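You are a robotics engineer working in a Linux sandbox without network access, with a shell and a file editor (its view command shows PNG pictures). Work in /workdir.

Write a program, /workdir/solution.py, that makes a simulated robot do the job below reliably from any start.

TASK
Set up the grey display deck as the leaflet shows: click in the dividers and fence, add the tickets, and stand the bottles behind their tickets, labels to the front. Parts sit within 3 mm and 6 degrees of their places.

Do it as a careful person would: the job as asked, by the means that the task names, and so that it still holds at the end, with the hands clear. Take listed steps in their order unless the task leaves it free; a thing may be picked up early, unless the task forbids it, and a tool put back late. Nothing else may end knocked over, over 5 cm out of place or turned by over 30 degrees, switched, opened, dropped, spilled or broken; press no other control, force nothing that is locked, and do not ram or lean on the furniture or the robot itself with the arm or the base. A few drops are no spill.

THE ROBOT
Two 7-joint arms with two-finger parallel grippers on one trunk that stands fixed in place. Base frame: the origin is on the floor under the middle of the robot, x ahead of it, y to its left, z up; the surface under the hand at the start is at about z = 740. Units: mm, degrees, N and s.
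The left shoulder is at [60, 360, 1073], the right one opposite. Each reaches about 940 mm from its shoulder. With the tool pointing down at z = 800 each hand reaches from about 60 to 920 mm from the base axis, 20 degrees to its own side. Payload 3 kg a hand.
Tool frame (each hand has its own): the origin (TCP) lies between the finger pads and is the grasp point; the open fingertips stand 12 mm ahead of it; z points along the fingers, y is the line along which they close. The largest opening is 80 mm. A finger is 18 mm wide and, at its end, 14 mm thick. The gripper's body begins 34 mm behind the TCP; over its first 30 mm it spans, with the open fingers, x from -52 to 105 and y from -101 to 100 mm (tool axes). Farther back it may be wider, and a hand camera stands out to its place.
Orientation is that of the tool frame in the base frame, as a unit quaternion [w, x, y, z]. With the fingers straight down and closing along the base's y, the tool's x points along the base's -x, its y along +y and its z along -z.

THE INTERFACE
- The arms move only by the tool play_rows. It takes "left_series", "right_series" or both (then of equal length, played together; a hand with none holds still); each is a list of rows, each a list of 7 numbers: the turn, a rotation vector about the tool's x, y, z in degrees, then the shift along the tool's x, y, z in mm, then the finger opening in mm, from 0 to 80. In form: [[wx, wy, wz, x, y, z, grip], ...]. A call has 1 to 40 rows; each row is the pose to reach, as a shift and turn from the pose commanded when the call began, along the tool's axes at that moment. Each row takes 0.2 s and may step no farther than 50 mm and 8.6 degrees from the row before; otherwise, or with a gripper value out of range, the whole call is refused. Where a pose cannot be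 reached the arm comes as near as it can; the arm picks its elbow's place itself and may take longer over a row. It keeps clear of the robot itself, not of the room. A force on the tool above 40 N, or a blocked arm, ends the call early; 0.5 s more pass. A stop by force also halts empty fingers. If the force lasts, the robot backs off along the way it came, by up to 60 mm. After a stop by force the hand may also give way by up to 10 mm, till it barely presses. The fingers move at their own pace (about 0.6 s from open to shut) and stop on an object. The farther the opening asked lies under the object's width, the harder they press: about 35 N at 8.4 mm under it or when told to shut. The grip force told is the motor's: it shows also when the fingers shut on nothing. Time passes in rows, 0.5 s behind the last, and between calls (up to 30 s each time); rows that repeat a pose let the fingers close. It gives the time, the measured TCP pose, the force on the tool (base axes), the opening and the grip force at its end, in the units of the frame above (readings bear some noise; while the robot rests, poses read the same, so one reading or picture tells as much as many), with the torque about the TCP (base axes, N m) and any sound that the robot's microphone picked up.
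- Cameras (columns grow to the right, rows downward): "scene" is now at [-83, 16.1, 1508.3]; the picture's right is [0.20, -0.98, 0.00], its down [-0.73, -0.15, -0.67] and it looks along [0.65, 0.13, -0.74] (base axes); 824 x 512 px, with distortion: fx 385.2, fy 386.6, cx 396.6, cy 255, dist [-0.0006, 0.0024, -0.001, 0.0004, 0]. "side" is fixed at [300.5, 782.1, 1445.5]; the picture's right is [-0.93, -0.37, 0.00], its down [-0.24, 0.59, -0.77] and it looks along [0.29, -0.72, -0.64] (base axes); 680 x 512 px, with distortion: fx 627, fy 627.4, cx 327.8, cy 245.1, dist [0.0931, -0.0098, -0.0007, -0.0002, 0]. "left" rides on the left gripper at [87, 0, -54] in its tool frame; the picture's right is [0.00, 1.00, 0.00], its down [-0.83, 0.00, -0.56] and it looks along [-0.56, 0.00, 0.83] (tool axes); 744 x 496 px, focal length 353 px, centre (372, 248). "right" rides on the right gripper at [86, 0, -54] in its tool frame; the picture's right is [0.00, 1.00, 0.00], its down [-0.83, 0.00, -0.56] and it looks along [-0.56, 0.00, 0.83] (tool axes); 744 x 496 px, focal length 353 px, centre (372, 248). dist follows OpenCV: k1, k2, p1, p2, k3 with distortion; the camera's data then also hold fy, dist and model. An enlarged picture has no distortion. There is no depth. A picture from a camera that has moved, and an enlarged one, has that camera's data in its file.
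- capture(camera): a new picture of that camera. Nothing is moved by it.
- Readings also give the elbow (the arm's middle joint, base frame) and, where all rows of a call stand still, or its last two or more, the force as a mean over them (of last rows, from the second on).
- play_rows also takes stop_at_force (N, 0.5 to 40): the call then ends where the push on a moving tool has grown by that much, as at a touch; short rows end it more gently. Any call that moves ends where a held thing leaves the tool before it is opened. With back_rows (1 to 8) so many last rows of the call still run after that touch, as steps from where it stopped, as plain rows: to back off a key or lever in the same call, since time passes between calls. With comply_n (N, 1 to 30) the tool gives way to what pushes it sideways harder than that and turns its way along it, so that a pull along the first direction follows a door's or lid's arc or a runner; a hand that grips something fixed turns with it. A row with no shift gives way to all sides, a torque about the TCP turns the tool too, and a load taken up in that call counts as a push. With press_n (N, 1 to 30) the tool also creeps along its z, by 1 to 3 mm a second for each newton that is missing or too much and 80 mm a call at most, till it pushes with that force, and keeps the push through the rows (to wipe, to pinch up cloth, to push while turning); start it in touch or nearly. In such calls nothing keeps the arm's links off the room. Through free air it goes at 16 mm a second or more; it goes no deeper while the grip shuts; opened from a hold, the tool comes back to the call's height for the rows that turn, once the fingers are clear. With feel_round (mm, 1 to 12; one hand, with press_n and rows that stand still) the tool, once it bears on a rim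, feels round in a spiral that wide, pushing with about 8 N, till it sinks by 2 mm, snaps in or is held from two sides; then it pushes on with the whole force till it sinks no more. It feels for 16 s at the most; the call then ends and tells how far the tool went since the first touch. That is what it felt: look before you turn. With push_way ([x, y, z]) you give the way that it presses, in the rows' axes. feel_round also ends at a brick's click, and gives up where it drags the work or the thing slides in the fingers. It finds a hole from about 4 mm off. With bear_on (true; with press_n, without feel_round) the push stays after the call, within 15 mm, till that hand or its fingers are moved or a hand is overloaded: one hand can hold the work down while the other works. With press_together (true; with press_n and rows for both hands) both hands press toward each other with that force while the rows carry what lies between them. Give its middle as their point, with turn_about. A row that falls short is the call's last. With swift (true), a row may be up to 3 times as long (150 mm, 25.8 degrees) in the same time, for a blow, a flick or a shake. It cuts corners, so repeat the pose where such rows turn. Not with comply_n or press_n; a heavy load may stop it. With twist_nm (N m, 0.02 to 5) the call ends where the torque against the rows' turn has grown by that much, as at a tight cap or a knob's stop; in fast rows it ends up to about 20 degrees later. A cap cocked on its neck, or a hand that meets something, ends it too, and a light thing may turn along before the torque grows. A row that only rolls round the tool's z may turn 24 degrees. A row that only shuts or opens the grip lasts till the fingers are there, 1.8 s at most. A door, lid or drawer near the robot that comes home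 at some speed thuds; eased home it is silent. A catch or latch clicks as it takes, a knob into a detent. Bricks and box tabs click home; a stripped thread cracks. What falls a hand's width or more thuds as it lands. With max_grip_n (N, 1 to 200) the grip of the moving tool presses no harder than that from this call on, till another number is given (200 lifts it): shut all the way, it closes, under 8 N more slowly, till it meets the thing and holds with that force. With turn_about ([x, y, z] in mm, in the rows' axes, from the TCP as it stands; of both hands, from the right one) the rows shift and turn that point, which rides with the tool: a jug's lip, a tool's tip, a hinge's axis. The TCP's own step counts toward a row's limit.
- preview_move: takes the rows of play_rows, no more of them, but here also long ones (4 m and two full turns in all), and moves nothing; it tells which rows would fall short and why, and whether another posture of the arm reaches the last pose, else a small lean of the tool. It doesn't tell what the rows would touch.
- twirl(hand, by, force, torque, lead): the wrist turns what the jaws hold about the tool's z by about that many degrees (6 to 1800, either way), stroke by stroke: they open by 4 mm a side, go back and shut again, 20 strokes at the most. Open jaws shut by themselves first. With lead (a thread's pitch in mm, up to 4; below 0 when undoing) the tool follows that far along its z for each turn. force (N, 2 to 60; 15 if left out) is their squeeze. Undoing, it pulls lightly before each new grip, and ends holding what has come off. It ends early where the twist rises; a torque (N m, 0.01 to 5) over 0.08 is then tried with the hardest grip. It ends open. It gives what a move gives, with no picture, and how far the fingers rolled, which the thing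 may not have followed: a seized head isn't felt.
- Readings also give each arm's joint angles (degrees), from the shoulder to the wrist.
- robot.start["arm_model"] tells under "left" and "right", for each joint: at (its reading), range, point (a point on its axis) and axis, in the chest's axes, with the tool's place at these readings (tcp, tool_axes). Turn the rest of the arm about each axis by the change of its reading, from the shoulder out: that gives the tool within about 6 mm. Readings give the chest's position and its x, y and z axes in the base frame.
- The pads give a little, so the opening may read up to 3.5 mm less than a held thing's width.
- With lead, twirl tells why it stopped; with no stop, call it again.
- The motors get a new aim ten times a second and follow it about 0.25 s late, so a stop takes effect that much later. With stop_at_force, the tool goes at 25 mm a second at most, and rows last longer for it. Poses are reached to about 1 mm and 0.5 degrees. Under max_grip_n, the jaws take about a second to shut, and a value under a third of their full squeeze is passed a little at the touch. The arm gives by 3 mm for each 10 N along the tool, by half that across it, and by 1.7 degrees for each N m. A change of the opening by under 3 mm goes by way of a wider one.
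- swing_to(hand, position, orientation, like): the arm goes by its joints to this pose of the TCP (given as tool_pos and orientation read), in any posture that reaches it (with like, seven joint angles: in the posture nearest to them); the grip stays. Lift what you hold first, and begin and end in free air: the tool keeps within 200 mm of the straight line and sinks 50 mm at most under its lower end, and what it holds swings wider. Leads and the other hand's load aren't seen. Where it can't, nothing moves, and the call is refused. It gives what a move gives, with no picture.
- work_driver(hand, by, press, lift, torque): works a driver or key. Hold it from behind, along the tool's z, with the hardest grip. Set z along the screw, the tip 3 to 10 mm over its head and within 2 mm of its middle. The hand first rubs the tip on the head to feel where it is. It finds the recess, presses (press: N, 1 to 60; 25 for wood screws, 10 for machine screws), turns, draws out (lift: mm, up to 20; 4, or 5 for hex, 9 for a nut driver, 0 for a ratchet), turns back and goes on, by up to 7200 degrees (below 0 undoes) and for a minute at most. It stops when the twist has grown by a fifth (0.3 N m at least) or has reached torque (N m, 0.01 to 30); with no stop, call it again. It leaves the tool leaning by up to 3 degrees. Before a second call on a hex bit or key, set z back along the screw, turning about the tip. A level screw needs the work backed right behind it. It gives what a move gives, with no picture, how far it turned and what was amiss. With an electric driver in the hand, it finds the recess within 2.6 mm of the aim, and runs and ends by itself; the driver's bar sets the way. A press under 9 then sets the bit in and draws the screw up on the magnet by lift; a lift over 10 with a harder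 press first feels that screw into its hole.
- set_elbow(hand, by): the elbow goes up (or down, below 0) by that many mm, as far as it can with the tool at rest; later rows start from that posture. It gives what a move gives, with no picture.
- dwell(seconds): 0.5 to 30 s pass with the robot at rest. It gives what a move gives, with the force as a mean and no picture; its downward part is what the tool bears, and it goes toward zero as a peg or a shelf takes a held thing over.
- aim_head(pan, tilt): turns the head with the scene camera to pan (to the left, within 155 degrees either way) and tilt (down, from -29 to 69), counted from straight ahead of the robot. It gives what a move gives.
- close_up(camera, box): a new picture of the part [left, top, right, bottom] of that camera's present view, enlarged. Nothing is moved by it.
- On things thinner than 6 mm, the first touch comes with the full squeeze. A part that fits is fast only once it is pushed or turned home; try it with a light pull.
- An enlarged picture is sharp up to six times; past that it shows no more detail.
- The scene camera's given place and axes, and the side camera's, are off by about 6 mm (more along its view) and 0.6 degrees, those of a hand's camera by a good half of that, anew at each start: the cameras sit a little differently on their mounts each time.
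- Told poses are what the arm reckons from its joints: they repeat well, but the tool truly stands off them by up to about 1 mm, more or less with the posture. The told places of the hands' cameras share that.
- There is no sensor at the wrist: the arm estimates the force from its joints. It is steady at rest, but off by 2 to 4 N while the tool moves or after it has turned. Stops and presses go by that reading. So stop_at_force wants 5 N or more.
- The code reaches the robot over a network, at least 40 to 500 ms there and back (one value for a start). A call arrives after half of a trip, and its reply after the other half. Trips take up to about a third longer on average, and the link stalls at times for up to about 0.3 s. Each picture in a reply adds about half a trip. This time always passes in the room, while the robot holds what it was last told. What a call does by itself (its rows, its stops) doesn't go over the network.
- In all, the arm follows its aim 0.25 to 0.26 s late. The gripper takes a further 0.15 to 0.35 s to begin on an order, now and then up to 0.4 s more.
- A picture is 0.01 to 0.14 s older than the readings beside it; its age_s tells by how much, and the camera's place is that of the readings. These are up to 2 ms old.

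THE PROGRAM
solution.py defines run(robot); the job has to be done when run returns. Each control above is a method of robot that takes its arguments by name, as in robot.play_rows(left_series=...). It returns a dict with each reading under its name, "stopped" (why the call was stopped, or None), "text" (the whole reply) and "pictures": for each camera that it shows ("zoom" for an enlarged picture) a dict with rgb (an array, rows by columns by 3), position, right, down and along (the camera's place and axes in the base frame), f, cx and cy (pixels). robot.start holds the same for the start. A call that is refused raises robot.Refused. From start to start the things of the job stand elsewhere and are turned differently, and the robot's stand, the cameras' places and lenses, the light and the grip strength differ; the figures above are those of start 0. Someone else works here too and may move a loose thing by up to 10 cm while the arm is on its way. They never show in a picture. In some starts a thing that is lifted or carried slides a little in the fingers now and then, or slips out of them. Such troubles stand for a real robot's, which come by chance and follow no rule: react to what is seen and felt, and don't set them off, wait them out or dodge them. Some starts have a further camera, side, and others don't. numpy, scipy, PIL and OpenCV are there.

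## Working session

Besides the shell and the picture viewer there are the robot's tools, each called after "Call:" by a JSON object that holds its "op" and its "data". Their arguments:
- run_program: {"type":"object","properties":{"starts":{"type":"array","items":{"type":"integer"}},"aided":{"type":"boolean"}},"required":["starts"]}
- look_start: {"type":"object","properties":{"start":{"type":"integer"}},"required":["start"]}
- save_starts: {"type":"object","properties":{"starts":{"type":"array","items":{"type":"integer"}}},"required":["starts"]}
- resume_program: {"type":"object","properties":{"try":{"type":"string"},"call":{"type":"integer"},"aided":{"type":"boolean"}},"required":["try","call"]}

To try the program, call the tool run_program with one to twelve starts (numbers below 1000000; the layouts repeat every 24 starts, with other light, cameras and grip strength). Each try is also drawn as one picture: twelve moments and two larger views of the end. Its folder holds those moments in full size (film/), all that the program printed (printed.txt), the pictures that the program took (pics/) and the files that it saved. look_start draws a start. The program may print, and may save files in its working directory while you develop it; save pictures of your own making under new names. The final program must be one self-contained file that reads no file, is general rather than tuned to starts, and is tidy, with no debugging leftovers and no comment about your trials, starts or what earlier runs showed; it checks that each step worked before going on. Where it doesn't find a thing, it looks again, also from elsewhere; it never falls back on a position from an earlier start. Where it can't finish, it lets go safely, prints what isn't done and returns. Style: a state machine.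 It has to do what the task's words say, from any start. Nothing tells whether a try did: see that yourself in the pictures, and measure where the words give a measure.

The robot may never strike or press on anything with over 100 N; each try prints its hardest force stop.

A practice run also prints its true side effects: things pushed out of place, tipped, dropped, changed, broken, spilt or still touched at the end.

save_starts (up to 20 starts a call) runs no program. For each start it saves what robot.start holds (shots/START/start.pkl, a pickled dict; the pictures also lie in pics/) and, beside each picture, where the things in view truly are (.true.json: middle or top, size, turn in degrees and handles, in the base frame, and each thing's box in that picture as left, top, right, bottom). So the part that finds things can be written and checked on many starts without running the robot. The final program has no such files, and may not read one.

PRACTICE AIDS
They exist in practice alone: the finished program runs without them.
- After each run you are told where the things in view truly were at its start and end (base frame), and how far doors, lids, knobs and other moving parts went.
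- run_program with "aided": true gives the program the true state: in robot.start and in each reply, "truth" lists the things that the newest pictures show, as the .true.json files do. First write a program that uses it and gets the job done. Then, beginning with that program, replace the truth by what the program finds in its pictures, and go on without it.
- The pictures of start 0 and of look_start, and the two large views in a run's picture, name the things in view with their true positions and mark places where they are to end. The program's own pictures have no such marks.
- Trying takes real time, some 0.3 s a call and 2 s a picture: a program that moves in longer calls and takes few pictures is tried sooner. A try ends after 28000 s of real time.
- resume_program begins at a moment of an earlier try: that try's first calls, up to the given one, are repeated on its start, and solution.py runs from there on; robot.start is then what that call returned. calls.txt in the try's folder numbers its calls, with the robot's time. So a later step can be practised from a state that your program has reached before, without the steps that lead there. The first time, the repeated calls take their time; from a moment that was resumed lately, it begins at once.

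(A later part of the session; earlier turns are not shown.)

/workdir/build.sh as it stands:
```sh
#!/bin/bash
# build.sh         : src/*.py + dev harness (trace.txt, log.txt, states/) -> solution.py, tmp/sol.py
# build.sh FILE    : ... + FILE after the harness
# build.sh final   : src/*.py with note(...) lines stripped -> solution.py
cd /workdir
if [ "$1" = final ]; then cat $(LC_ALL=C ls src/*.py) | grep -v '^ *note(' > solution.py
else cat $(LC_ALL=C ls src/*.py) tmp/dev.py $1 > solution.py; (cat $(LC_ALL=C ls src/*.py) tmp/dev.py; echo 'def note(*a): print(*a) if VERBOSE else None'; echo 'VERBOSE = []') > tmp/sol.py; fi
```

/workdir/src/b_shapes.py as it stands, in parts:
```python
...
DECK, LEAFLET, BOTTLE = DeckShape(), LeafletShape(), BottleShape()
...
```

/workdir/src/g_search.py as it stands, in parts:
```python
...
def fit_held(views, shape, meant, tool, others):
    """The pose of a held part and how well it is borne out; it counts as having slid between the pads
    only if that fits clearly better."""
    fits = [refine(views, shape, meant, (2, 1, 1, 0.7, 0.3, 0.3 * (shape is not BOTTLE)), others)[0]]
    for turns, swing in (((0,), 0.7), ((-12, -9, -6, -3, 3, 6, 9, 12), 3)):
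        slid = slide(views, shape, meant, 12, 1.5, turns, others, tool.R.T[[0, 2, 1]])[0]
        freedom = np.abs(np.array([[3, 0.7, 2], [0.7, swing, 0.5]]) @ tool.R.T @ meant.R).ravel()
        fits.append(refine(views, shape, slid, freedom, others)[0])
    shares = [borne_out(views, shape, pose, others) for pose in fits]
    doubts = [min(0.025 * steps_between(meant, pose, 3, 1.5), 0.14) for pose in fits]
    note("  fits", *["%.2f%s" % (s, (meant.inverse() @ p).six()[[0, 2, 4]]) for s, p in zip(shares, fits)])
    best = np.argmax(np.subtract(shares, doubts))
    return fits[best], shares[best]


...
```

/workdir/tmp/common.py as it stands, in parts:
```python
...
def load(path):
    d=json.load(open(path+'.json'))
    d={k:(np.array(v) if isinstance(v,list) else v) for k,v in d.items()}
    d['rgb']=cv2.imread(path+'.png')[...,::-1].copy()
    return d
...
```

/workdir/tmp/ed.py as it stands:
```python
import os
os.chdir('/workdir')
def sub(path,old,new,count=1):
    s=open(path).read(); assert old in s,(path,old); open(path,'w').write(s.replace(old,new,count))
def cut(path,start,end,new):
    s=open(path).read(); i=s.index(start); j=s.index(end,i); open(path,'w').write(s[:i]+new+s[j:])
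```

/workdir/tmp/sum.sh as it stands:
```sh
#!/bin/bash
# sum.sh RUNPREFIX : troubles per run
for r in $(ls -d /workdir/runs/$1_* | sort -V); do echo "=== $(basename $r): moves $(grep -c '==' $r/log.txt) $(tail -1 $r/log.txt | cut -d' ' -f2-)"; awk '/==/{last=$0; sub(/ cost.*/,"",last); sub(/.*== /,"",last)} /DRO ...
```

Call:
{"op": "run_program", "data": {"starts": [50,51,53,57,58,62]}}

```text
start 50: the program ran to its end; ended at 812 s after 469 calls; force stops 0; side effects: none; picture: runs/023_start50/film.png
truly, at the start (base frame, mm): pine price ticket middle [577.0, 127.0, 759.0], turned -168.0 degrees; small pine disinfectant bottle middle [665.0, 260.0, 762.0], turned -92.0 degrees; small pine disinfectant bottle middle [682.0, 465.0, 763.0], turned -85.0 degrees; whitener price ticket middle [648.0, -86.0, 759.0], turned -130.0 degrees; small fabric whitener bottle middle [681.0, 376.0, 762.0], turned -89.0 degrees; small fabric whitener bottle middle [571.0, -118.0, 762.0], turned -177.0 degrees; rose price ticket middle [598.0, 180.0, 759.0], turned -91.0 degrees; small rose floor cleaner bottle middle [889.0, 434.0, 763.0], turned 149.0 degrees; small rose floor cleaner bottle middle [795.0, 291.0, 811.0], turned 45.0 degrees; lane divider middle [742.0, -66.0, 769.0], turned -110.0 degrees; lane divider middle [769.0, -120.0, 769.0], turned -87.0 degrees; front fence middle [753.0, -216.0, 756.0], turned -27.0 degrees
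truly, at the end (base frame, mm): pine price ticket middle [651.0, 171.0, 769.0], turned -90.0 degrees; small pine disinfectant bottle middle [778.0, 171.0, 829.0], turned -90.0 degrees; small pine disinfectant bottle middle [721.0, 171.0, 829.0], turned -89.0 degrees; whitener price ticket middle [651.0, 100.0, 769.0], turned -90.0 degrees; small fabric whitener bottle middle [777.0, 100.0, 829.0], turned -89.0 degrees; small fabric whitener bottle middle [721.0, 101.0, 829.0], turned -89.0 degrees; rose price ticket middle [651.0, 29.0, 769.0], turned -90.0 degrees; small rose floor cleaner bottle middle [721.0, 30.0, 829.0], turned -91.0 degrees; small rose floor cleaner bottle middle [778.0, 29.0, 829.0], turned -91.0 degrees; lane divider middle [754.0, 136.0, 779.0], turned -90.0 degrees; lane divider middle [754.0, 65.0, 779.0], turned -90.0 degrees; front fence middle [680.0, 100.0, 766.0], turned 90.0 degrees; offer peg middle [610.0, 608.0, 752.0], turned 90.0 degrees
The display is set up.

start 51: the program ran to its end; ended at 870 s after 502 calls; force stops 0; side effects: none; picture: runs/023_start51/film.png
truly, at the start (base frame, mm): pine price ticket middle [559.0, 139.0, 759.0], turned -152.0 degrees; small pine disinfectant bottle middle [627.0, 322.0, 762.0], turned -92.0 degrees; small pine disinfectant bottle middle [608.0, 525.0, 763.0], turned -83.0 degrees; whitener price ticket middle [582.0, 55.0, 759.0], turned -80.0 degrees; small fabric whitener bottle middle [648.0, 415.0, 762.0], turned -86.0 degrees; small fabric whitener bottle middle [601.0, -65.0, 762.0], turned -179.0 degrees; rose price ticket middle [598.0, 207.0, 759.0], turned -93.0 degrees; small rose floor cleaner bottle middle [874.0, 481.0, 763.0],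 turned -173.0 degrees; small rose floor cleaner bottle middle [779.0, 392.0, 811.0], turned 165.0 degrees; lane divider middle [718.0, -14.0, 769.0], turned -95.0 degrees; lane divider middle [725.0, -66.0, 769.0], turned -101.0 degrees; front fence middle [843.0, -148.0, 756.0], turned 24.0 degrees; shelf display leaflet middle [947.0, 137.0, 873.0], turned -93.0 degrees
truly, at the end (base frame, mm): pine price ticket middle [651.0, 221.0, 769.0], turned -90.0 degrees; small pine disinfectant bottle middle [778.0, 220.0, 829.0], turned -91.0 degrees; small pine disinfectant bottle middle [722.0, 221.0, 829.0], turned -90.0 degrees; whitener price ticket middle [651.0, 150.0, 769.0], turned -90.0 degrees; small fabric whitener bottle middle [722.0, 150.0, 829.0], turned -90.0 degrees; small fabric whitener bottle middle [777.0, 151.0, 829.0], turned -89.0 degrees; rose price ticket middle [651.0, 79.0, 769.0], turned -90.0 degrees; small rose floor cleaner bottle middle [721.0, 80.0, 829.0], turned -90.0 degrees; small rose floor cleaner bottle middle [779.0, 80.0, 829.0], turned -92.0 degrees; lane divider middle [755.0, 185.0, 779.0], turned -90.0 degrees; lane divider middle [755.0, 115.0, 779.0], turned -90.0 degrees; front fence middle [680.0, 150.0, 766.0], turned 90.0 degrees; offer peg middle [610.0, 658.0, 752.0], turned 90.0 degrees
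The display is set up.

start 53: the program ran to its end; ended at 1128 s after 602 calls; force stops 0; side effects: none; picture: runs/023_start53/film.png
truly, at the start (base frame, mm): pine price ticket middle [572.0, 95.0, 759.0], turned -37.0 degrees; small pine disinfectant bottle middle [634.0, 285.0, 762.0], turned -92.0 degrees; small pine disinfectant bottle middle [696.0, 470.0, 763.0], turned -81.0 degrees; whitener price ticket middle [656.0, -85.0, 759.0], turned -77.0 degrees; small fabric whitener bottle middle [675.0, 364.0, 762.0], turned -91.0 degrees; small fabric whitener bottle middle [557.0, -141.0, 762.0], turned 158.0 degrees; rose price ticket middle [569.0, 176.0, 759.0], turned 20.0 degrees; small rose floor cleaner bottle middle [897.0, 426.0, 763.0], turned -159.0 degrees; small rose floor cleaner bottle middle [802.0, 294.0, 811.0], turned 41.0 degrees; lane divider middle [768.0, -68.0, 769.0], turned -79.0 degrees; lane divider middle [752.0, -118.0, 769.0], turned -88.0 degrees; front fence middle [828.0, -199.0, 756.0], turned -7.0 degrees; thumb nut middle [730.0, 543.0, 747.0], turned 90.0 degrees; offer peg middle [610.0, 608.0, 752.0], turned 90.0 degrees; offer peg middle [670.0, 608.0, 752.0], turned 90.0 degrees; thumb nut middle [760.0, 605.0, 747.0], turned 90.0 degrees
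truly, at the end (base frame, mm): pine price ticket middle [651.0, 171.0, 769.0], turned -90.0 degrees; small pine disinfectant bottle middle [721.0, 170.0, 829.0], turned -91.0 degrees; small pine disinfectant bottle middle [778.0, 171.0, 829.0], turned -90.0 degrees; whitener price ticket middle [651.0, 100.0, 769.0], turned -90.0 degrees; small fabric whitener bottle middle [777.0, 100.0, 829.0], turned -89.0 degrees; small fabric whitener bottle middle [721.0, 100.0, 829.0], turned -89.0 degrees; rose price ticket middle [651.0, 29.0, 769.0], turned -90.0 degrees; small rose floor cleaner bottle middle [721.0, 30.0, 829.0], turned -89.0 degrees; small rose floor cleaner bottle middle [779.0, 29.0, 829.0], turned -93.0 degrees; lane divider middle [754.0, 65.0, 779.0], turned -90.0 degrees; lane divider middle [754.0, 136.0, 779.0], turned -90.0 degrees; front fence middle [680.0, 100.0, 766.0], turned 90.0 degrees; offer peg middle [610.0, 608.0, 752.0], turned 90.0 degrees
The display is set up.

start 57: the program ran to its end; ended at 802 s after 474 calls; force stops 0; side effects: none; picture: runs/023_start57/film.png
truly, at the start (base frame, mm): pine price ticket middle [546.0, 42.0, 759.0], turned -98.0 degrees; small pine disinfectant bottle middle [625.0, 235.0, 762.0], turned -94.0 degrees; small pine disinfectant bottle middle [587.0, 417.0, 763.0], turned -88.0 degrees; whitener price ticket middle [560.0, -19.0, 759.0], turned 149.0 degrees; small fabric whitener bottle middle [636.0, 325.0, 762.0], turned -84.0 degrees; small fabric whitener bottle middle [489.0, -144.0, 762.0], turned 151.0 degrees; rose price ticket middle [563.0, 137.0, 759.0], turned 136.0 degrees; small rose floor cleaner bottle middle [832.0, 357.0, 763.0],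 turned 178.0 degrees; small rose floor cleaner bottle middle [755.0, 235.0, 811.0], turned 40.0 degrees; lane divider middle [677.0, -113.0, 769.0], turned -90.0 degrees; lane divider middle [690.0, -171.0, 769.0], turned -109.0 degrees; front fence middle [610.0, -253.0, 756.0], turned -2.0 degrees; thumb nut middle [680.0, 493.0, 747.0], turned 90.0 degrees; offer peg middle [560.0, 558.0, 752.0], turned 90.0 degrees; offer peg middle [620.0, 558.0, 752.0], turned 90.0 degrees; thumb nut middle [710.0, 555.0, 747.0], turned 90.0 degrees
truly, at the end (base frame, mm): pine price ticket middle [601.0, 120.0, 769.0], turned -90.0 degrees; small pine disinfectant bottle middle [672.0, 121.0, 829.0], turned -90.0 degrees; small pine disinfectant bottle middle [728.0, 121.0, 829.0], turned -91.0 degrees; whitener price ticket middle [601.0, 50.0, 769.0], turned -90.0 degrees; small fabric whitener bottle middle [729.0, 51.0, 829.0], turned -89.0 degrees; small fabric whitener bottle middle [670.0, 51.0, 829.0], turned -90.0 degrees; rose price ticket middle [601.0, -20.0, 769.0], turned -90.0 degrees; small rose floor cleaner bottle middle [672.0, -21.0, 829.0], turned -90.0 degrees; small rose floor cleaner bottle middle [729.0, -20.0, 829.0], turned -90.0 degrees; lane divider middle [705.0, 85.0, 779.0], turned -90.0 degrees; lane divider middle [705.0, 15.0, 779.0], turned -90.0 degrees; front fence middle [630.0, 50.0, 766.0], turned 90.0 degrees; offer peg middle [560.0, 558.0, 752.0], turned 90.0 degrees; drink mix name block middle [560.0, 645.0, 756.0], turned -85.0 degrees; offer peg middle [620.0, 558.0, 752.0], turned 90.0 degrees
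The display is set up.

start 58: the program ran to its end; ended at 850 s after 518 calls; force stops 0; side effects: none; picture: runs/023_start58/film.png
truly, at the start (base frame, mm): pine price ticket middle [590.0, -76.0, 759.0], turned -65.0 degrees; small pine disinfectant bottle middle [681.0, 143.0, 762.0], turned -89.0 degrees; small pine disinfectant bottle middle [668.0, 315.0, 763.0], turned -92.0 degrees; whitener price ticket middle [595.0, -149.0, 759.0], turned -104.0 degrees; small fabric whitener bottle middle [682.0, 222.0, 762.0], turned -97.0 degrees; small fabric whitener bottle middle [511.0, -159.0, 762.0], turned -174.0 degrees; rose price ticket middle [554.0, 1.0, 759.0], turned -161.0 degrees; small rose floor cleaner bottle middle [900.0, 261.0, 763.0], turned 169.0 degrees; small rose floor cleaner bottle middle [806.0, 151.0, 811.0], turned 42.0 degrees; lane divider middle [689.0, -218.0, 769.0], turned -114.0 degrees; lane divider middle [751.0, -287.0, 769.0], turned -91.0 degrees; front fence middle [703.0, -321.0, 756.0], turned 3.0 degrees; thumb nut middle [730.0, 393.0, 747.0], turned 90.0 degrees; offer peg middle [610.0, 458.0, 752.0], turned 90.0 degrees; offer peg middle [670.0, 458.0, 752.0], turned 90.0 degrees; thumb nut middle [760.0, 455.0, 747.0], turned 90.0 degrees
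truly, at the end (base frame, mm): pine price ticket middle [651.0, 21.0, 769.0], turned -90.0 degrees; small pine disinfectant bottle middle [721.0, 21.0, 829.0], turned -88.0 degrees; small pine disinfectant bottle middle [778.0, 21.0, 829.0], turned -88.0 degrees; whitener price ticket middle [651.0, -49.0, 769.0], turned -90.0 degrees; small fabric whitener bottle middle [720.0, -48.0, 829.0], turned -88.0 degrees; small fabric whitener bottle middle [778.0, -50.0, 829.0], turned -91.0 degrees; rose price ticket middle [651.0, -120.0, 769.0], turned -90.0 degrees; small rose floor cleaner bottle middle [720.0, -119.0, 829.0], turned -90.0 degrees; small rose floor cleaner bottle middle [778.0, -121.0, 829.0], turned -91.0 degrees; lane divider middle [755.0, -85.0, 779.0], turned -90.0 degrees; lane divider middle [755.0, -14.0, 779.0], turned -90.0 degrees; front fence middle [680.0, -50.0, 766.0], turned 90.0 degrees; drink mix name block middle [610.0, 545.0, 756.0], turned -85.0 degrees; offer peg middle [610.0, 458.0, 752.0], turned 90.0 degrees
The display is set up.

start 62: the program ran to its end; ended at 946 s after 531 calls; force stops 0; side effects: none; picture: runs/023_start62/film.png
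truly, at the start (base frame, mm): pine price ticket middle [591.0, 60.0, 759.0], turned 35.0 degrees; small pine disinfectant bottle middle [726.0, 231.0, 762.0], turned -88.0 degrees; small pine disinfectant bottle middle [739.0, 422.0, 763.0], turned -84.0 degrees; whitener price ticket middle [630.0, 111.0, 759.0], turned -164.0 degrees; small fabric whitener bottle middle [639.0, 331.0, 762.0], turned -92.0 degrees; small fabric whitener bottle middle [611.0, -175.0, 762.0], turned -171.0 degrees; rose price ticket middle [636.0, 152.0, 759.0], turned -172.0 degrees; small rose floor cleaner bottle middle [885.0, 386.0, 763.0], turned 172.0 degrees; small rose floor cleaner bottle middle [851.0, 249.0, 811.0], turned 41.0 degrees; lane divider middle [805.0, -114.0, 769.0], turned -85.0 degrees; lane divider middle [805.0, -183.0, 769.0], turned -106.0 degrees; front fence middle [853.0, -264.0, 756.0], turned -22.0 degrees; thumb nut middle [780.0, 493.0, 747.0], turned 90.0 degrees; offer peg middle [660.0, 558.0, 752.0], turned 90.0 degrees; offer peg middle [720.0, 558.0, 752.0], turned 90.0 degrees
truly, at the end (base frame, mm): pine price ticket middle [701.0, 121.0, 769.0], turned -90.0 degrees; small pine disinfectant bottle middle [772.0, 121.0, 829.0], turned -91.0 degrees; small pine disinfectant bottle middle [828.0, 120.0, 829.0], turned -88.0 degrees; whitener price ticket middle [701.0, 50.0, 769.0], turned -90.0 degrees; small fabric whitener bottle middle [828.0, 51.0, 829.0], turned -90.0 degrees; small fabric whitener bottle middle [771.0, 52.0, 829.0], turned -90.0 degrees; rose price ticket middle [701.0, -21.0, 769.0], turned -90.0 degrees; small rose floor cleaner bottle middle [771.0, -20.0, 829.0], turned -91.0 degrees; small rose floor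 cleaner bottle middle [828.0, -20.0, 829.0], turned -90.0 degrees; lane divider middle [804.0, 15.0, 779.0], turned -90.0 degrees; lane divider middle [804.0, 86.0, 779.0], turned -90.0 degrees; front fence middle [730.0, 50.0, 766.0], turned 90.0 degrees
The display is set up.
```

```bash
cd /workdir && mkdir -p bak/07 && cp src/* bak/07/ && ./tmp/sum.sh 023 | cut -c1-170
```

```text
=== 023_start50: moves 17 812s END real 736 s cpu 133 s
=== 023_start51: moves 17 870s END real 791 s cpu 127 s
=== 023_start53: moves 21 1127s END real 976 s cpu 179 s
   78 176s take: the divider slipped out of the fingers  <the left divider left>
   102 231s show: the left arm was stopped: stopped (left hand): the held thing left the tool; the commanded pose is now the measured  <the left divider left>
   433 824s approach: the pine bottle is not where it was  <the front pine bottle left>
=== 023_start57: moves 17 802s END real 759 s cpu 126 s
=== 023_start58: moves 18 850s END real 819 s cpu 155 s
=== 023_start62: moves 18 946s END real 863 s cpu 133 s
```

View /workdir/runs/023_start53/film.png

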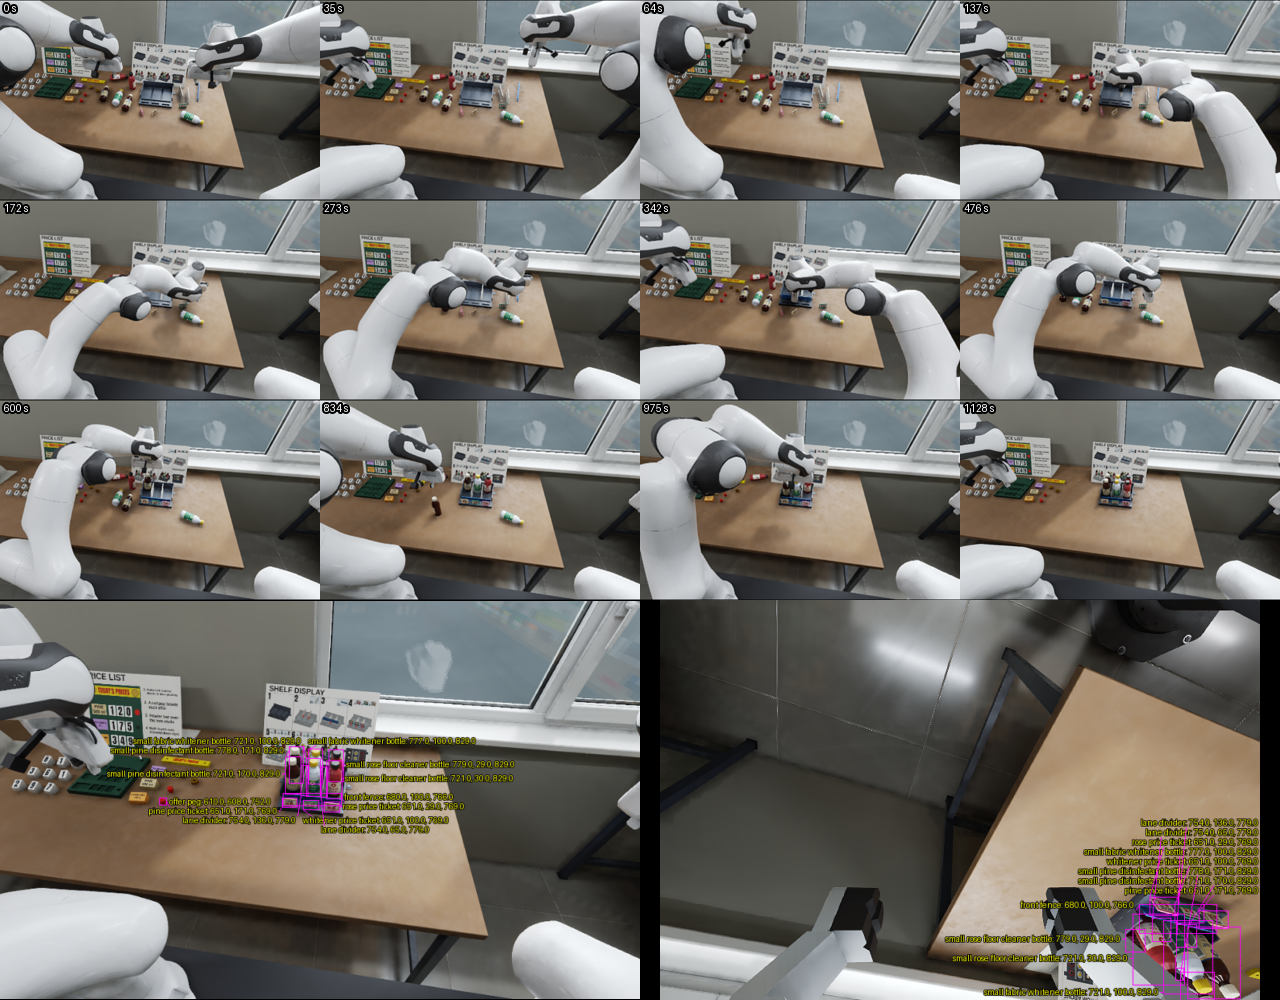

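```bash
cd /workdir && ls runs/023_start58/ && for s in 50 57 58 62; do echo "-- $s"; awk '/==/{t=$0; sub(/ cost.*/,"",t); sub(/.*== /,"",t)} /kept/{k=$0; sub(/.*kept/,"",k)} / aim/{a=$0; sub(/.*aim/,"",a)} /  set/{s=$0; sub(/.*set/,"",s)} /inspect/{if(t~/bottle/){i=$0; sub(/.*inspect/,"",i); print t "|kept" k "|set" s "|insp" i}}' runs/023_start$s/log.txt | tr -s ' ' | cut -c1-190; done
```

```text
calls.txt
film
film.png
log.txt
pics
printed.txt
solution.py
states
trace.txt
-- 50
the back pine bottle left|kept 0.66 [ 3.5 0.2 0.3 -0.2 -1.8 -0. ] |set False 0.1 [0. 0.1 1.7]|insp 0.56 [-3.5 0. -0. -0. 0. 0.5] 
the back pine bottle left|kept 0.66 [ 3.5 0.2 0.3 -0.2 -1.8 -0. ] |set False 0.0 [ 0.4 -0.4 -0.2]|insp 0.57 [0.8 0.4 0. 0. 0. 0. ] 
the back rose bottle left|kept 0.73 [ 0.4 -0.2 -0.3 -0.1 0. 0. ] |set False -0.1 [ 0.1 0. -0.9]|insp 0.69 [-0.2 0.3 -0. 0. -0. -0.3] 
the back whitener bottle left|kept 0.83 [ 2. 0.6 -0.3 0.2 -1.2 0. ] |set False 0.1 [0.1 0.4 1.7]|insp 0.82 [-3.5 -0.2 -0. 0. 0. -1. ] 
the back whitener bottle left|kept 0.83 [ 2. 0.6 -0.3 0.2 -1.2 0. ] |set False -0.1 [-0.5 0.2 -0.3]|insp 0.78 [ 0.7 0.7 -0. 0. 0. -0.6] 
the front pine bottle left|kept 0.73 [ 0.2 0. 0.5 -0.1 0. 0. ] |set False 0.3 [-0.8 -0.2 1.8]|insp 0.67 [ 1.2 0.1 0. -0. -0. 0.4] 
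the front whitener bottle left|kept 0.83 [ 1.5 0.3 -0.9 0.1 -1.3 -0. ] |set False 0.4 [-0.2 0.9 0.8]|insp 0.83 [-2.4 -0.4 -0. 0. 0. 0. ] 
the front whitener bottle left|kept 0.83 [ 1.5 0.3 -0.9 0.1 -1.3 -0. ] |set False 0.3 [-0.2 -0.4 0.1]|insp 0.81 [-0.3 -0.1 0. 0. 0. 0. ] 
the front rose bottle left|kept 0.77 [ 0.4 0.1 -0. -0.1 0.1 -0. ] |set False -0.3 [0.5 0.4 0.8]|insp 0.72 [-0.2 0.2 0. 0. 0. -1. ] 
-- 57
the back rose bottle left|kept 0.72 [-0.8 -1. 0.2 -0.7 0.9 0. ] |set False 0.7 [-0.3 0.7 -0.8]|insp 0.54 [-0.7 -0.6 0. 0. -0. 0.7] 
the back whitener bottle left|kept 0.82 [ 3.2 -0.5 -0.6 -0.2 -1.4 -0. ] |set False 0.7 [0.1 0. 2.2]|insp 0.59 [-4. 0.4 0. 0. 0. -1. ] 
the back whitener bottle left|kept 0.82 [ 3.2 -0.5 -0.6 -0.2 -1.4 -0. ] |set False 0.1 [-1.3 -0.1 2.6]|insp 0.67 [-0.6 -0.4 0. 0. 0. 0. ] 
the back pine bottle left|kept 0.68 [ 0. -0.1 0.6 0.1 0.3 0. ] |set False 0.4 [-0.4 -0.1 1.1]|insp 0.65 [ 0.2 0.3 0. -0. -0. -2. ] 
the front whitener bottle left|kept 0.80 [ 2.8 -0.1 -0.3 -0.2 -1.1 -0. ] |set False 0.4 [-0.5 0.4 0.1]|insp 0.66 [-2.8 -0.4 0. 0. 0. 0. ] 
the front whitener bottle left|kept 0.80 [ 2.8 -0.1 -0.3 -0.2 -1.1 -0. ] |set False 0.2 [-0.7 0.4 1.3]|insp 0.68 [-0.4 -1.6 -0. -0. 0. -1. ] 
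the front whitener bottle left|kept 0.80 [ 2.8 -0.1 -0.3 -0.2 -1.1 -0. ] |set False 0.1 [-1.1 0.2 2.3]|insp 0.70 [ 0.2 -0.4 0. -0. -0. -1. ] 
the front pine bottle left|kept 0.68 [ 0.2 -0. 0.3 0.1 -0.3 -0. ] |set False -0.2 [ 0.2 0. -1.2]|insp 0.62 [-0.8 -0.4 -0. 0. 0. 0. ] 
the front rose bottle left|kept 0.68 [ 0.6 0.1 0.7 -0.1 0.3 0. ] |set False -0.0 [0.1 0. 1.1]|insp 0.73 [-0.6 0.2 -0. 0. 0. 0. ] 
-- 58
the back whitener bottle right|kept 0.81 [ 2.6 -0.1 0.4 0.2 -1.3 0. ] |set False 0.2 [0.5 0. 1.4]|insp 0.61 [-3.8 -0.5 0. -0. 0. 1. ] 
the back whitener bottle right|kept 0.81 [ 2.6 -0.1 0.4 0.2 -1.3 0. ] |set False 0.0 [-0.6 -0.1 0.1]|insp 0.63 [ 0.1 -0.5 0. 0. 0. 0. ] 
the back pine bottle left|kept 0.68 [1.5 0.7 0.8 0.5 0.1 0. ] |set False 0.6 [ 0.5 -0.4 2.3]|insp 0.54 [-1.5 0.1 -0. 0. -0. -3. ] 
the back pine bottle left|kept 0.68 [1.5 0.7 0.8 0.5 0.1 0. ] |set False -0.1 [ 1.1 -0.2 -1.1]|insp 0.56 [-0.6 0.4 -0. 0. 0. 0. ] 
the back rose bottle right|kept 0.65 [-0.9 -0.3 -0.1 -0.1 0.1 -0. ] |set False -0.2 [ 1.2 0.7 -2.3]|insp 0.73 [ 0.2 0.4 -0. 0. -0. 1. ] 
the front pine bottle left|kept 0.73 [ 5.6 0.2 1. 0.2 -1.5 -0. ] |set False 0.2 [-0.4 1.4 1.4]|insp 0.52 [-3.4 -0.7 -0. 0. -0. -2. ] 
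the front pine bottle left|kept 0.73 [ 5.6 0.2 1. 0.2 -1.5 -0. ] |set False 0.0 [ 0.1 1.1 -0.3]|insp 0.53 [-0. 0.7 0. 0. 0. 0. ] 
the front whitener bottle left|kept 0.77 [ 0.2 0.3 0.2 -0.1 -0. 0. ] |set False 0.7 [-0.6 -0.1 3. ]|insp 0.69 [-2. 1.1 -0. 0. 0. -1. ] 
the front whitener bottle left|kept 0.77 [ 0.2 0.3 0.2 -0.1 -0. 0. ] |set False 0.2 [0.4 0.9 0.4]|insp 0.69 [ 0.1 -1.2 -0. -0. 0. 1. ] 
the front rose bottle right|kept 0.70 [ 0.3 -0.3 0.1 0. -0.1 0. ] |set False 0.2 [ 0. -0.1 1.6]|insp 0.60 [-1.4 0.4 -0. -0. 0. -0.4] 
the front rose bottle right|kept 0.70 [ 0.3 -0.3 0.1 0. -0.1 0. ] |set False 0.3 [-0.2 0.1 1.3]|insp 0.65 [ 0.4 -1.2 -0. 0. 0. 0. ] 
-- 62
the back pine bottle left|kept 0.77 [ 0.2 0. 0.5 0.2 0.1 -0. ] |set False 0.5 [-1.3 0. 2.7]|insp 0.63 [-1.8 0.8 0. 0. 0. -3. ] 
the back pine bottle left|kept 0.77 [ 0.2 0. 0.5 0.2 0.1 -0. ] |set False 0.0 [ 1.9 -0.8 -0.2]|insp 0.65 [-0.1 1.5 0. 0. 0. 1. ] 
the back whitener bottle left|kept 0.77 [ 0. -0.7 0.1 -0.2 -0.2 -0. ] |set False 0.3 [-1.7 2.4 2. ]|insp 0.69 [-1.2 0.9 0. 0. -0. -1. ] 
the back whitener bottle left|kept 0.77 [ 0. -0.7 0.1 -0.2 -0.2 -0. ] |set False -0.3 [0.1 1.9 0.6]|insp 0.69 [-0.4 -0.5 0. 0. 0. 0. ] 
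the back rose bottle left|kept 0.75 [ 0.1 0.2 0.7 -0. 0. 0. ] |set False 0.3 [-2.2 -0.4 -1.5]|insp 0.55 [-0.7 1.4 -0. 0. -0. -1. ] 
the back rose bottle left|kept 0.75 [ 0.1 0.2 0.7 -0. 0. 0. ] |set False 0.3 [ 2.3 -1.6 3.9]|insp 0.62 [ 0.1 -0.3 0. 0. -0. 2. ] 
the front pine bottle left|kept 0.62 [0.8 0.8 0.3 0.4 0. 0. ] |set False 1.8 [-0.4 -1.1 2.4]|insp 0.56 [-0.8 -0.3 0. 0. 0. 0. ] 
the front whitener bottle left|kept 0.83 [ 3.6 -0.6 0.9 -0.2 -1.2 0. ] |set False 0.3 [ 1. -0.8 3.3]|insp 0.72 [-3.9 -0.9 0. 0. 0. 0. ] 
the front whitener bottle left|kept 0.83 [ 3.6 -0.6 0.9 -0.2 -1.2 0. ] |set False 0.0 [-0.7 1.2 -0.8]|insp 0.67 [-0.1 -1.4 0. 0. 0. 0. ] 
the front rose bottle left|kept 0.76 [ 0.7 -0.9 0.9 -0.3 -0.1 -0. ] |set False 1.0 [0.9 0.1 2.9]|insp 0.69 [-1.5 0.8 -0. 0. 0. 1. ] 
the front rose bottle left|kept 0.76 [ 0.7 -0.9 0.9 -0.3 -0.1 -0. ] |set False 0.1 [2.7 2.1 3.3]|insp 0.70 [-1.5 0.6 -0. 0. 0. 0. ] 
the front rose bottle left|kept 0.76 [ 0.7 -0.9 0.9 -0.3 -0.1 -0. ] |set False -0.1 [-0.5 0.5 2.9]|insp 0.69 [-0.6 -0.2 -0. 0. 0. 0. ] 
```

```bash
cd /workdir && sed -n 1,234p src/b_shapes.py | grep -n "class\|=" | sed -n 1,200p | grep -i "class\|ROW\|LANE\|RADIUS\|PROFILE\|HEIGHT" | head -40; ls tmp/*.py | tr '\n' ' '; ls pics start0 start0/pics shots/0 shots/0/pics
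```

```text
18:    rows = []
21:        rows += [np.r_[a + (b - a) * (i + 0.5) / n, unit(b - a)] for i in range(n)]
29:class BoxShape:
59:class DeckShape(BoxShape):
61:    HEIGHT, HALF_WIDTH, DEPTH, WALL = 18.0, 112.0, 187.0, 5.6
62:    SIDE_START, SIDE_HEIGHT, BACK_HEIGHT = 50.4, 32.0, 52.0
63:    TICKET_X, FENCE_X, DIVIDER_X, LANE, PLAY = 13.0, 42.0, 116.5, 70.75, 0.5
64:    FRONT_ROW_X, BACK_ROW_X = 84.0, 141.0
68:        self.boxes = [((0, -w, -self.HEIGHT), (self.DEPTH, w, 0)),
72:        slots = [(self.TICKET_X, k * self.LANE, 6, 25) for k in (-1, 0, 1)]
73:        slots += [(self.FENCE_X, 0, 6, 100)] + [(self.DIVIDER_X, k * self.LANE / 2, 60, 6) for k in (-1, 1)]
81:class LeafletShape(BoxShape):
83:    WIDTH, HEIGHT, SHEET = 420.0, 299.0, Pose((0, 0, 4.5), turn(Y * 29.7))
86:        w, h = self.WIDTH / 2, self.HEIGHT
103:class PlateShape(BoxShape):
105:    FOOT_WIDTH, FOOT_HEIGHT, THICKNESS = 12.0, 8.0, 4.0
107:    def __init__(self, length, height, back_radius, front_radius, panel=None):
108:        self.length, self.height = length, height
109:        a, b, t, foot = length / 2, self.FOOT_WIDTH / 2, self.THICKNESS / 2, self.FOOT_HEIGHT
116:        outline += [(-a + back_radius * (1 - np.cos(s)), height - back_radius * (1 - np.sin(s))) for s in arc]
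117:        outline += [(a - front_radius * (1 - np.sin(s)), height - front_radius * (1 - np.cos(s))) for s in arc]
129:        self.ridges = np.vstack([lattice(along, (-t, t), [height]), lattice(along, (-b, b), [4])])
130:        slope = np.degrees(np.arctan2(b - t, height - foot))
146:class BottleShape:
148:    RADIUS, CAP_RADIUS, CAP_START, height = 24.0, 13.7, 126.5, 142.0
149:    LABEL_SPAN, MARK_HEIGHT = 216.0, 67.7
169:        radial = np.hypot(points[..., 0], points[..., 1]) - self.radius(z)
170:        axial = np.maximum(-z, z - self.height)
176:        r, slope = self.radius(z), self.radius(z + 0.5) - self.radius(z - 0.5)
188:            rim, keep = ring * radius + Z * level, np.ones(len(a), bool)
197:class HandShape(BoxShape):
tmp/a.py tmp/b.py tmp/c.py tmp/col.py tmp/col2.py tmp/common.py tmp/crops.py tmp/cs.py tmp/d.py tmp/dbg.py tmp/deckfit.py tmp/dev.py tmp/ds.py tmp/e.py tmp/e1.py tmp/e2.py tmp/e3.py tmp/e4.py tmp/ed.py tmp/events.py tmp/exp1.py tmp/exp2.py tmp/exp3.py tmp/exp_drop.py tmp/exp_lib.py tmp/exp_skip.py tmp/exp_state.py tmp/exp_swing.py tmp/hunt_all.py tmp/hunt_ev.py tmp/hunt_neg.py tmp/hunt_sel.py tmp/mk_cases.py tmp/mont.py tmp/ov.py tmp/pick_cases.py tmp/slides.py tmp/sol.py tmp/st.py tmp/sv.py tmp/t9.py tmp/t_bottle.py tmp/t_bottle2.py tmp/t_cal.py tmp/t_col.py tmp/t_face.py tmp/t_h.py tmp/t_hand.py tmp/t_held.py tmp/t_hunt.py tmp/t_leaf.py tmp/t_leaf2.py tmp/t_len.py tmp/t_mem.py tmp/t_panel.py tmp/t_plan.py tmp/t_plan2.py tmp/t_plan3.py tmp/t_rec.py tmp/t_search.py tmp/t_slot.py tmp/t_x.py tmp/tr.py tmp/view_case.py tmp/x.py pics:

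shots/0:
pics
start.pkl

shots/0/pics:
000_left.json
000_left.png
000_left.true.json
000_right.json
000_right.png
000_right.true.json
000_scene.json
000_scene.png
000_scene.true.json
000_side.json
000_side.png
000_side.true.json

start0:
pics

start0/pics:
000_left.json
000_left.png
000_right.json
000_right.png
000_scene.json
000_scene.png
000_side.json
000_side.png
```

```bash
cd /workdir && for s in 50 57 58; do awk '/==/{t=$0; sub(/ cost.*/,"",t); sub(/.*== /,"",t)} /fits/{if(t~/bottle/){sub(/.*fits/,""); print t,$0}}' runs/023_start$s/log.txt | tr -s ' ' | cut -c5-150; done | head -40; python3 -c "
import json
for t in json.load(open('shots/0/pics/000_scene.true.json'))['things'][:4]: print(t)"; sed -n 146,196p src/b_shapes.py
```

```text
back pine bottle left 0.69[ 0.4 0.4 -0. ] 0.67[ 0.3 0.4 -0. ] 0.66[ 0.3 0.2 -0.1]
back pine bottle left 0.58[ 0.3 0.5 -0. ] 0.53[0.5 1.4 0.3] 0.66[ 3.5 0.3 -1.8]
back rose bottle left 0.78[-0.5 0.6 0.1] 0.77[-0.1 0.7 0. ] 0.63[ 0.8 0.7 -0.4]
back rose bottle left 0.73[ 0.4 -0.3 0. ] 0.72[ 0.4 -0.3 -0. ] 0.74[ 2. -0.3 -0.7]
back whitener bottle left 0.74[ 1.1 0.3 -0.1] 0.57[-3.1 -1.7 -0. ] 0.71[ 0.9 -0.8 -0.9]
back whitener bottle left 0.78[-0.4 0.2 0.1] 0.74[-0.3 0.6 0.2] 0.83[ 2. -0.3 -1.2]
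front pine bottle left 0.74[-0.1 0. 0. ] 0.69[-1.4 -0.5 0.1] 0.65[-3.4 -0.5 1. ]
front pine bottle left 0.73[0.2 0.5 0. ] 0.71[0.2 0.6 0.1] 0.56[ 2.9 0.1 -1.5]
front whitener bottle left 0.80[0.4 0.7 0.1] 0.82[0.5 1. 0.2] 0.80[-0. -0.4 -0.4]
front whitener bottle left 0.80[-0.2 0.3 -0. ] 0.80[-0.1 0.3 -0.1] 0.83[ 1.5 -0.9 -1.3]
front rose bottle left 0.70[0.4 0.2 0.1] 0.70[0.4 0.4 0.4] 0.59[ 8.1 -2.7 -4.7]
front rose bottle left 0.77[ 0.4 -0. 0.1] 0.74[0.4 0.1 0.3] 0.66[ 3.4 0.1 -1.1]
back rose bottle left 0.67[ 0.8 1.7 -0.1] 0.66[0.9 2. 0. ] 0.70[ 1.4 0.5 -0.7]
back rose bottle left 0.69[-0.4 -0.1 0.3] 0.65[ 0.3 -0.2 0. ] 0.72[-0.8 0.2 0.9]
back whitener bottle left 0.78[-1.5 0.3 -0. ] 0.83[-1.7 -0.1 -0.1] 0.65[ 3.9 0.3 -2.2]
back whitener bottle left 0.73[0.5 0.4 0.1] 0.73[0.7 1.1 0.4] 0.82[ 3.2 -0.6 -1.4]
back pine bottle left 0.74[-0.6 0.5 0. ] 0.68[-0.9 0.4 0.1] 0.70[ 8. 1.1 -3.3]
back pine bottle left 0.66[-0. 0.3 0.2] 0.68[0. 0.6 0.3] 0.68[ 3.1 -0.3 -1.7]
front whitener bottle left 0.79[-0.7 -0.2 0.3] 0.80[-1. -0.2 0.4] 0.71[ 4.5 -0.4 -1.9]
front whitener bottle left 0.72[ 0.4 -0.2 0. ] 0.70[ 0.2 -0.4 -0.1] 0.80[ 2.8 -0.3 -1.1]
front pine bottle left 0.75[-1.2 0.3 0. ] 0.75[-1.4 0.4 0.1] 0.67[ 7.6 -2.8 -5.8]
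front pine bottle left 0.67[ 0.1 0.3 -0.1] 0.68[ 0.2 0.3 -0.3] 0.64[ 2.2 0.2 -1.3]
front rose bottle left 0.77[-0.9 0.3 -0.1] 0.77[-1.2 0. -0.2] 0.80[-1.7 -0.4 -0.4]
front rose bottle left 0.68[0.5 0.4 0.1] 0.68[0.6 0.7 0.3] 0.65[ 3.7 1.2 -0.5]
back whitener bottle right 0.74[-0.5 0.1 -0.2] 0.68[-0.7 -0.1 -0.3] 0.71[-1.1 -0.7 -0.7]
back whitener bottle right 0.66[-0. 0.7 0. ] 0.75[0.2 1.5 0.3] 0.81[ 2.6 0.4 -1.3]
back pine bottle left 0.64[-0.5 0.1 -0. ] 0.67[-0.8 -0. 0.2] 0.58[-0.8 -0.4 -0.5]
back pine bottle left 0.68[1.5 0.8 0.1] 0.66[1.5 1. 0.4] 0.63[ 5.9 -0.4 -2.2]
back rose bottle right 0.73[ 0.5 0.7 -0.5] 0.76[ 1.1 0.7 -0.8] 0.80[ 1.6 0.5 -1.2]
back rose bottle right 0.65[-0.9 -0.1 0.1] 0.66[-1.2 0.2 0.5] 0.58[ 2.1 -0.2 -1.1]
front pine bottle left 0.56[-0.4 -0.2 0.1] 0.58[-1.4 -0.8 -0.1] 0.56[-1.2 -1.3 -0.6]
front pine bottle left 0.57[1.3 0.6 0.1] 0.57[1.4 0.9 0.4] 0.73[ 5.6 1. -1.5]
front whitener bottle left 0.76[1.2 0.3 0.1] 0.78[1.3 0.4 0.2] 0.63[-0.3 -0. 0.6]
front whitener bottle left 0.77[ 0.2 0.2 -0. ] 0.76[0.2 0.3 0.1] 0.76[ 2.7 0. -1.2]
front rose bottle right 0.80[-0.1 0.5 -0. ] 0.78[-0.1 0.5 -0. ] 0.64[ 8.8 1.5 -3.2]
front rose bottle right 0.70[ 0.3 0.1 -0.1] 0.70[ 0.3 -0. -0.2] 0.61[ 3.5 0.4 -1.2]
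{'name': 'pine price ticket', 'centre': [504.0, 95.0, 759.0], 'size': [50.0, 12.0, 38.0], 'yaw': -77.0, 'tilt': 0, 'foot_top_z': [740.0, 778.0], 'box': [399, 276, 420, 288]}
{'name': 'small pine disinfectant bottle', 'centre': [597.0, 241.0, 762.0], 'size': [48.0, 48.0, 142.0], 'yaw': -91.0, 'tilt': 91, 'foot_top_z': [728.0, 796.0], 'box': [346, 225, 372, 270]}
{'name': 'small pine disinfectant bottle', 'centre': [623.0, 402.0, 763.0], 'size': [48.0, 48.0, 142.0], 'yaw': -92.0, 'tilt': 91, 'foot_top_z': [732.0, 794.0], 'box': [289, 211, 321, 253]}
{'name': 'whitener price ticket', 'centre': [520.0, -67.0, 759.0], 'size': [50.0, 12.0, 38.0], 'yaw': 35.0, 'tilt': 0, 'foot_top_z': [740.0, 778.0], 'box': [467, 274, 482, 299]}
class BottleShape:
    """Origin in the middle of its base, z up its axis, x toward the middle of its label."""
    RADIUS, CAP_RADIUS, CAP_START, height = 24.0, 13.7, 126.5, 142.0
    LABEL_SPAN, MARK_HEIGHT = 216.0, 67.7
    BODY = np.array([(0, 20.0), (5, 24.0), (93, 24.1), (100, 22.4), (107, 20.4), (111, 17.7),
                     (115, 14.0), (119, 10.6), (126.5, 10.6)])
    bounds = np.array([-24.0, -24, 0]), np.array([24.0, 24, 142])
    rests = [Pose(), Pose((-71, 0, 23), turn(Y * 90) @ turn(Z * 180))]     # standing, and lying

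    @cached_property
    def skin(self):
        z, a = lattice([0, *range(5, 127, 11), 134, 142], np.radians(np.arange(0, 360, 24))).T
        return np.column_stack([self.radius(z) * np.cos(a), self.radius(z) * np.sin(a), z])

    @cached_property
    def hulls(self):
        return [self.skin]

    def radius(self, z):
        return np.where(z > self.CAP_START, self.CAP_RADIUS, np.interp(z, *self.BODY.T))

    def distance(self, points):
        z = points[..., 2]
        radial = np.hypot(points[..., 0], points[..., 1]) - self.radius(z)
        axial = np.maximum(-z, z - self.height)
        return np.hypot(np.maximum(radial, 0), np.maximum(axial, 0)) + np.minimum(np.maximum(radial, axial), 0)

    def edges(self, eye):
        """Its contour as seen from the eye, and the rims of its cap and base."""
        z = np.r_[np.arange(7, 119, 3.0), np.arange(128.5, 141, 2.0)]
        r, slope = self.radius(z), self.radius(z + 0.5) - self.radius(z - 0.5)
        cosine = (r + slope * (eye[2] - z)) / max(np.hypot(eye[0], eye[1]), 1.0)
        z, r, slope, cosine = (a[np.abs(cosine) < 0.97] for a in (z, r, slope, cosine))
        points, ways = [], []
        for side in (-1, 1):
            a = np.arctan2(eye[1], eye[0]) + side * np.arccos(cosine)
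            points.append(np.column_stack([r * np.cos(a), r * np.sin(a), z]))
            ways.append(unit(np.column_stack([slope * np.cos(a), slope * np.sin(a), np.ones_like(a)])))
        a = np.radians(np.arange(0, 360, 10))
        ring = np.column_stack([np.cos(a), np.sin(a), 0 * a])
        for radius, level, slopes in ((self.CAP_RADIUS - 0.5, self.height + 0.3, None), (self.CAP_RADIUS, self.CAP_START, None),
                                      (20.0, 0, (0.8, 1e3)), (self.RADIUS, 5, (0, 0.8))):
            rim, keep = ring * radius + Z * level, np.ones(len(a), bool)
            if slopes:
                facing = [((eye - rim) * (ring - s * Z)).sum(1) > 0 for s in slopes]
                keep = facing[0] != facing[1]
            points.append(rim[keep])
            ways.append(np.cross(Z, ring)[keep])
        return np.vstack(points), np.vstack(ways)
```

```bash
cd /workdir/tmp && cat > e5.py <<'EOF'
from ed import *
G='src/g_search.py'
sub(G,'''    for turns, swing in (((0,), 0.7), ((-12, -9, -6, -3, 3, 6, 9, 12), 3)):
''','''    for turns, swing in [((0,), 0.7)] + [((-12, -9, -6, -3, 3, 6, 9, 12), 3)] * (shape is not BOTTLE):
''')
sub(G,'''    only if that fits clearly better."""''','''    only if that fits clearly better. A bottle hangs straight from its cap."""''')
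sub('src/b_shapes.py','FRONT_ROW_X, BACK_ROW_X = 84.0, 141.0','FRONT_ROW_X, BACK_ROW_X = 84.8, 141.8')
EOF
python3 e5.py && cd .. && echo "0.6 0 2" > tmp/drops.txt && ./build.sh tmp/exp_drop.py
```

```text
(no output)
```

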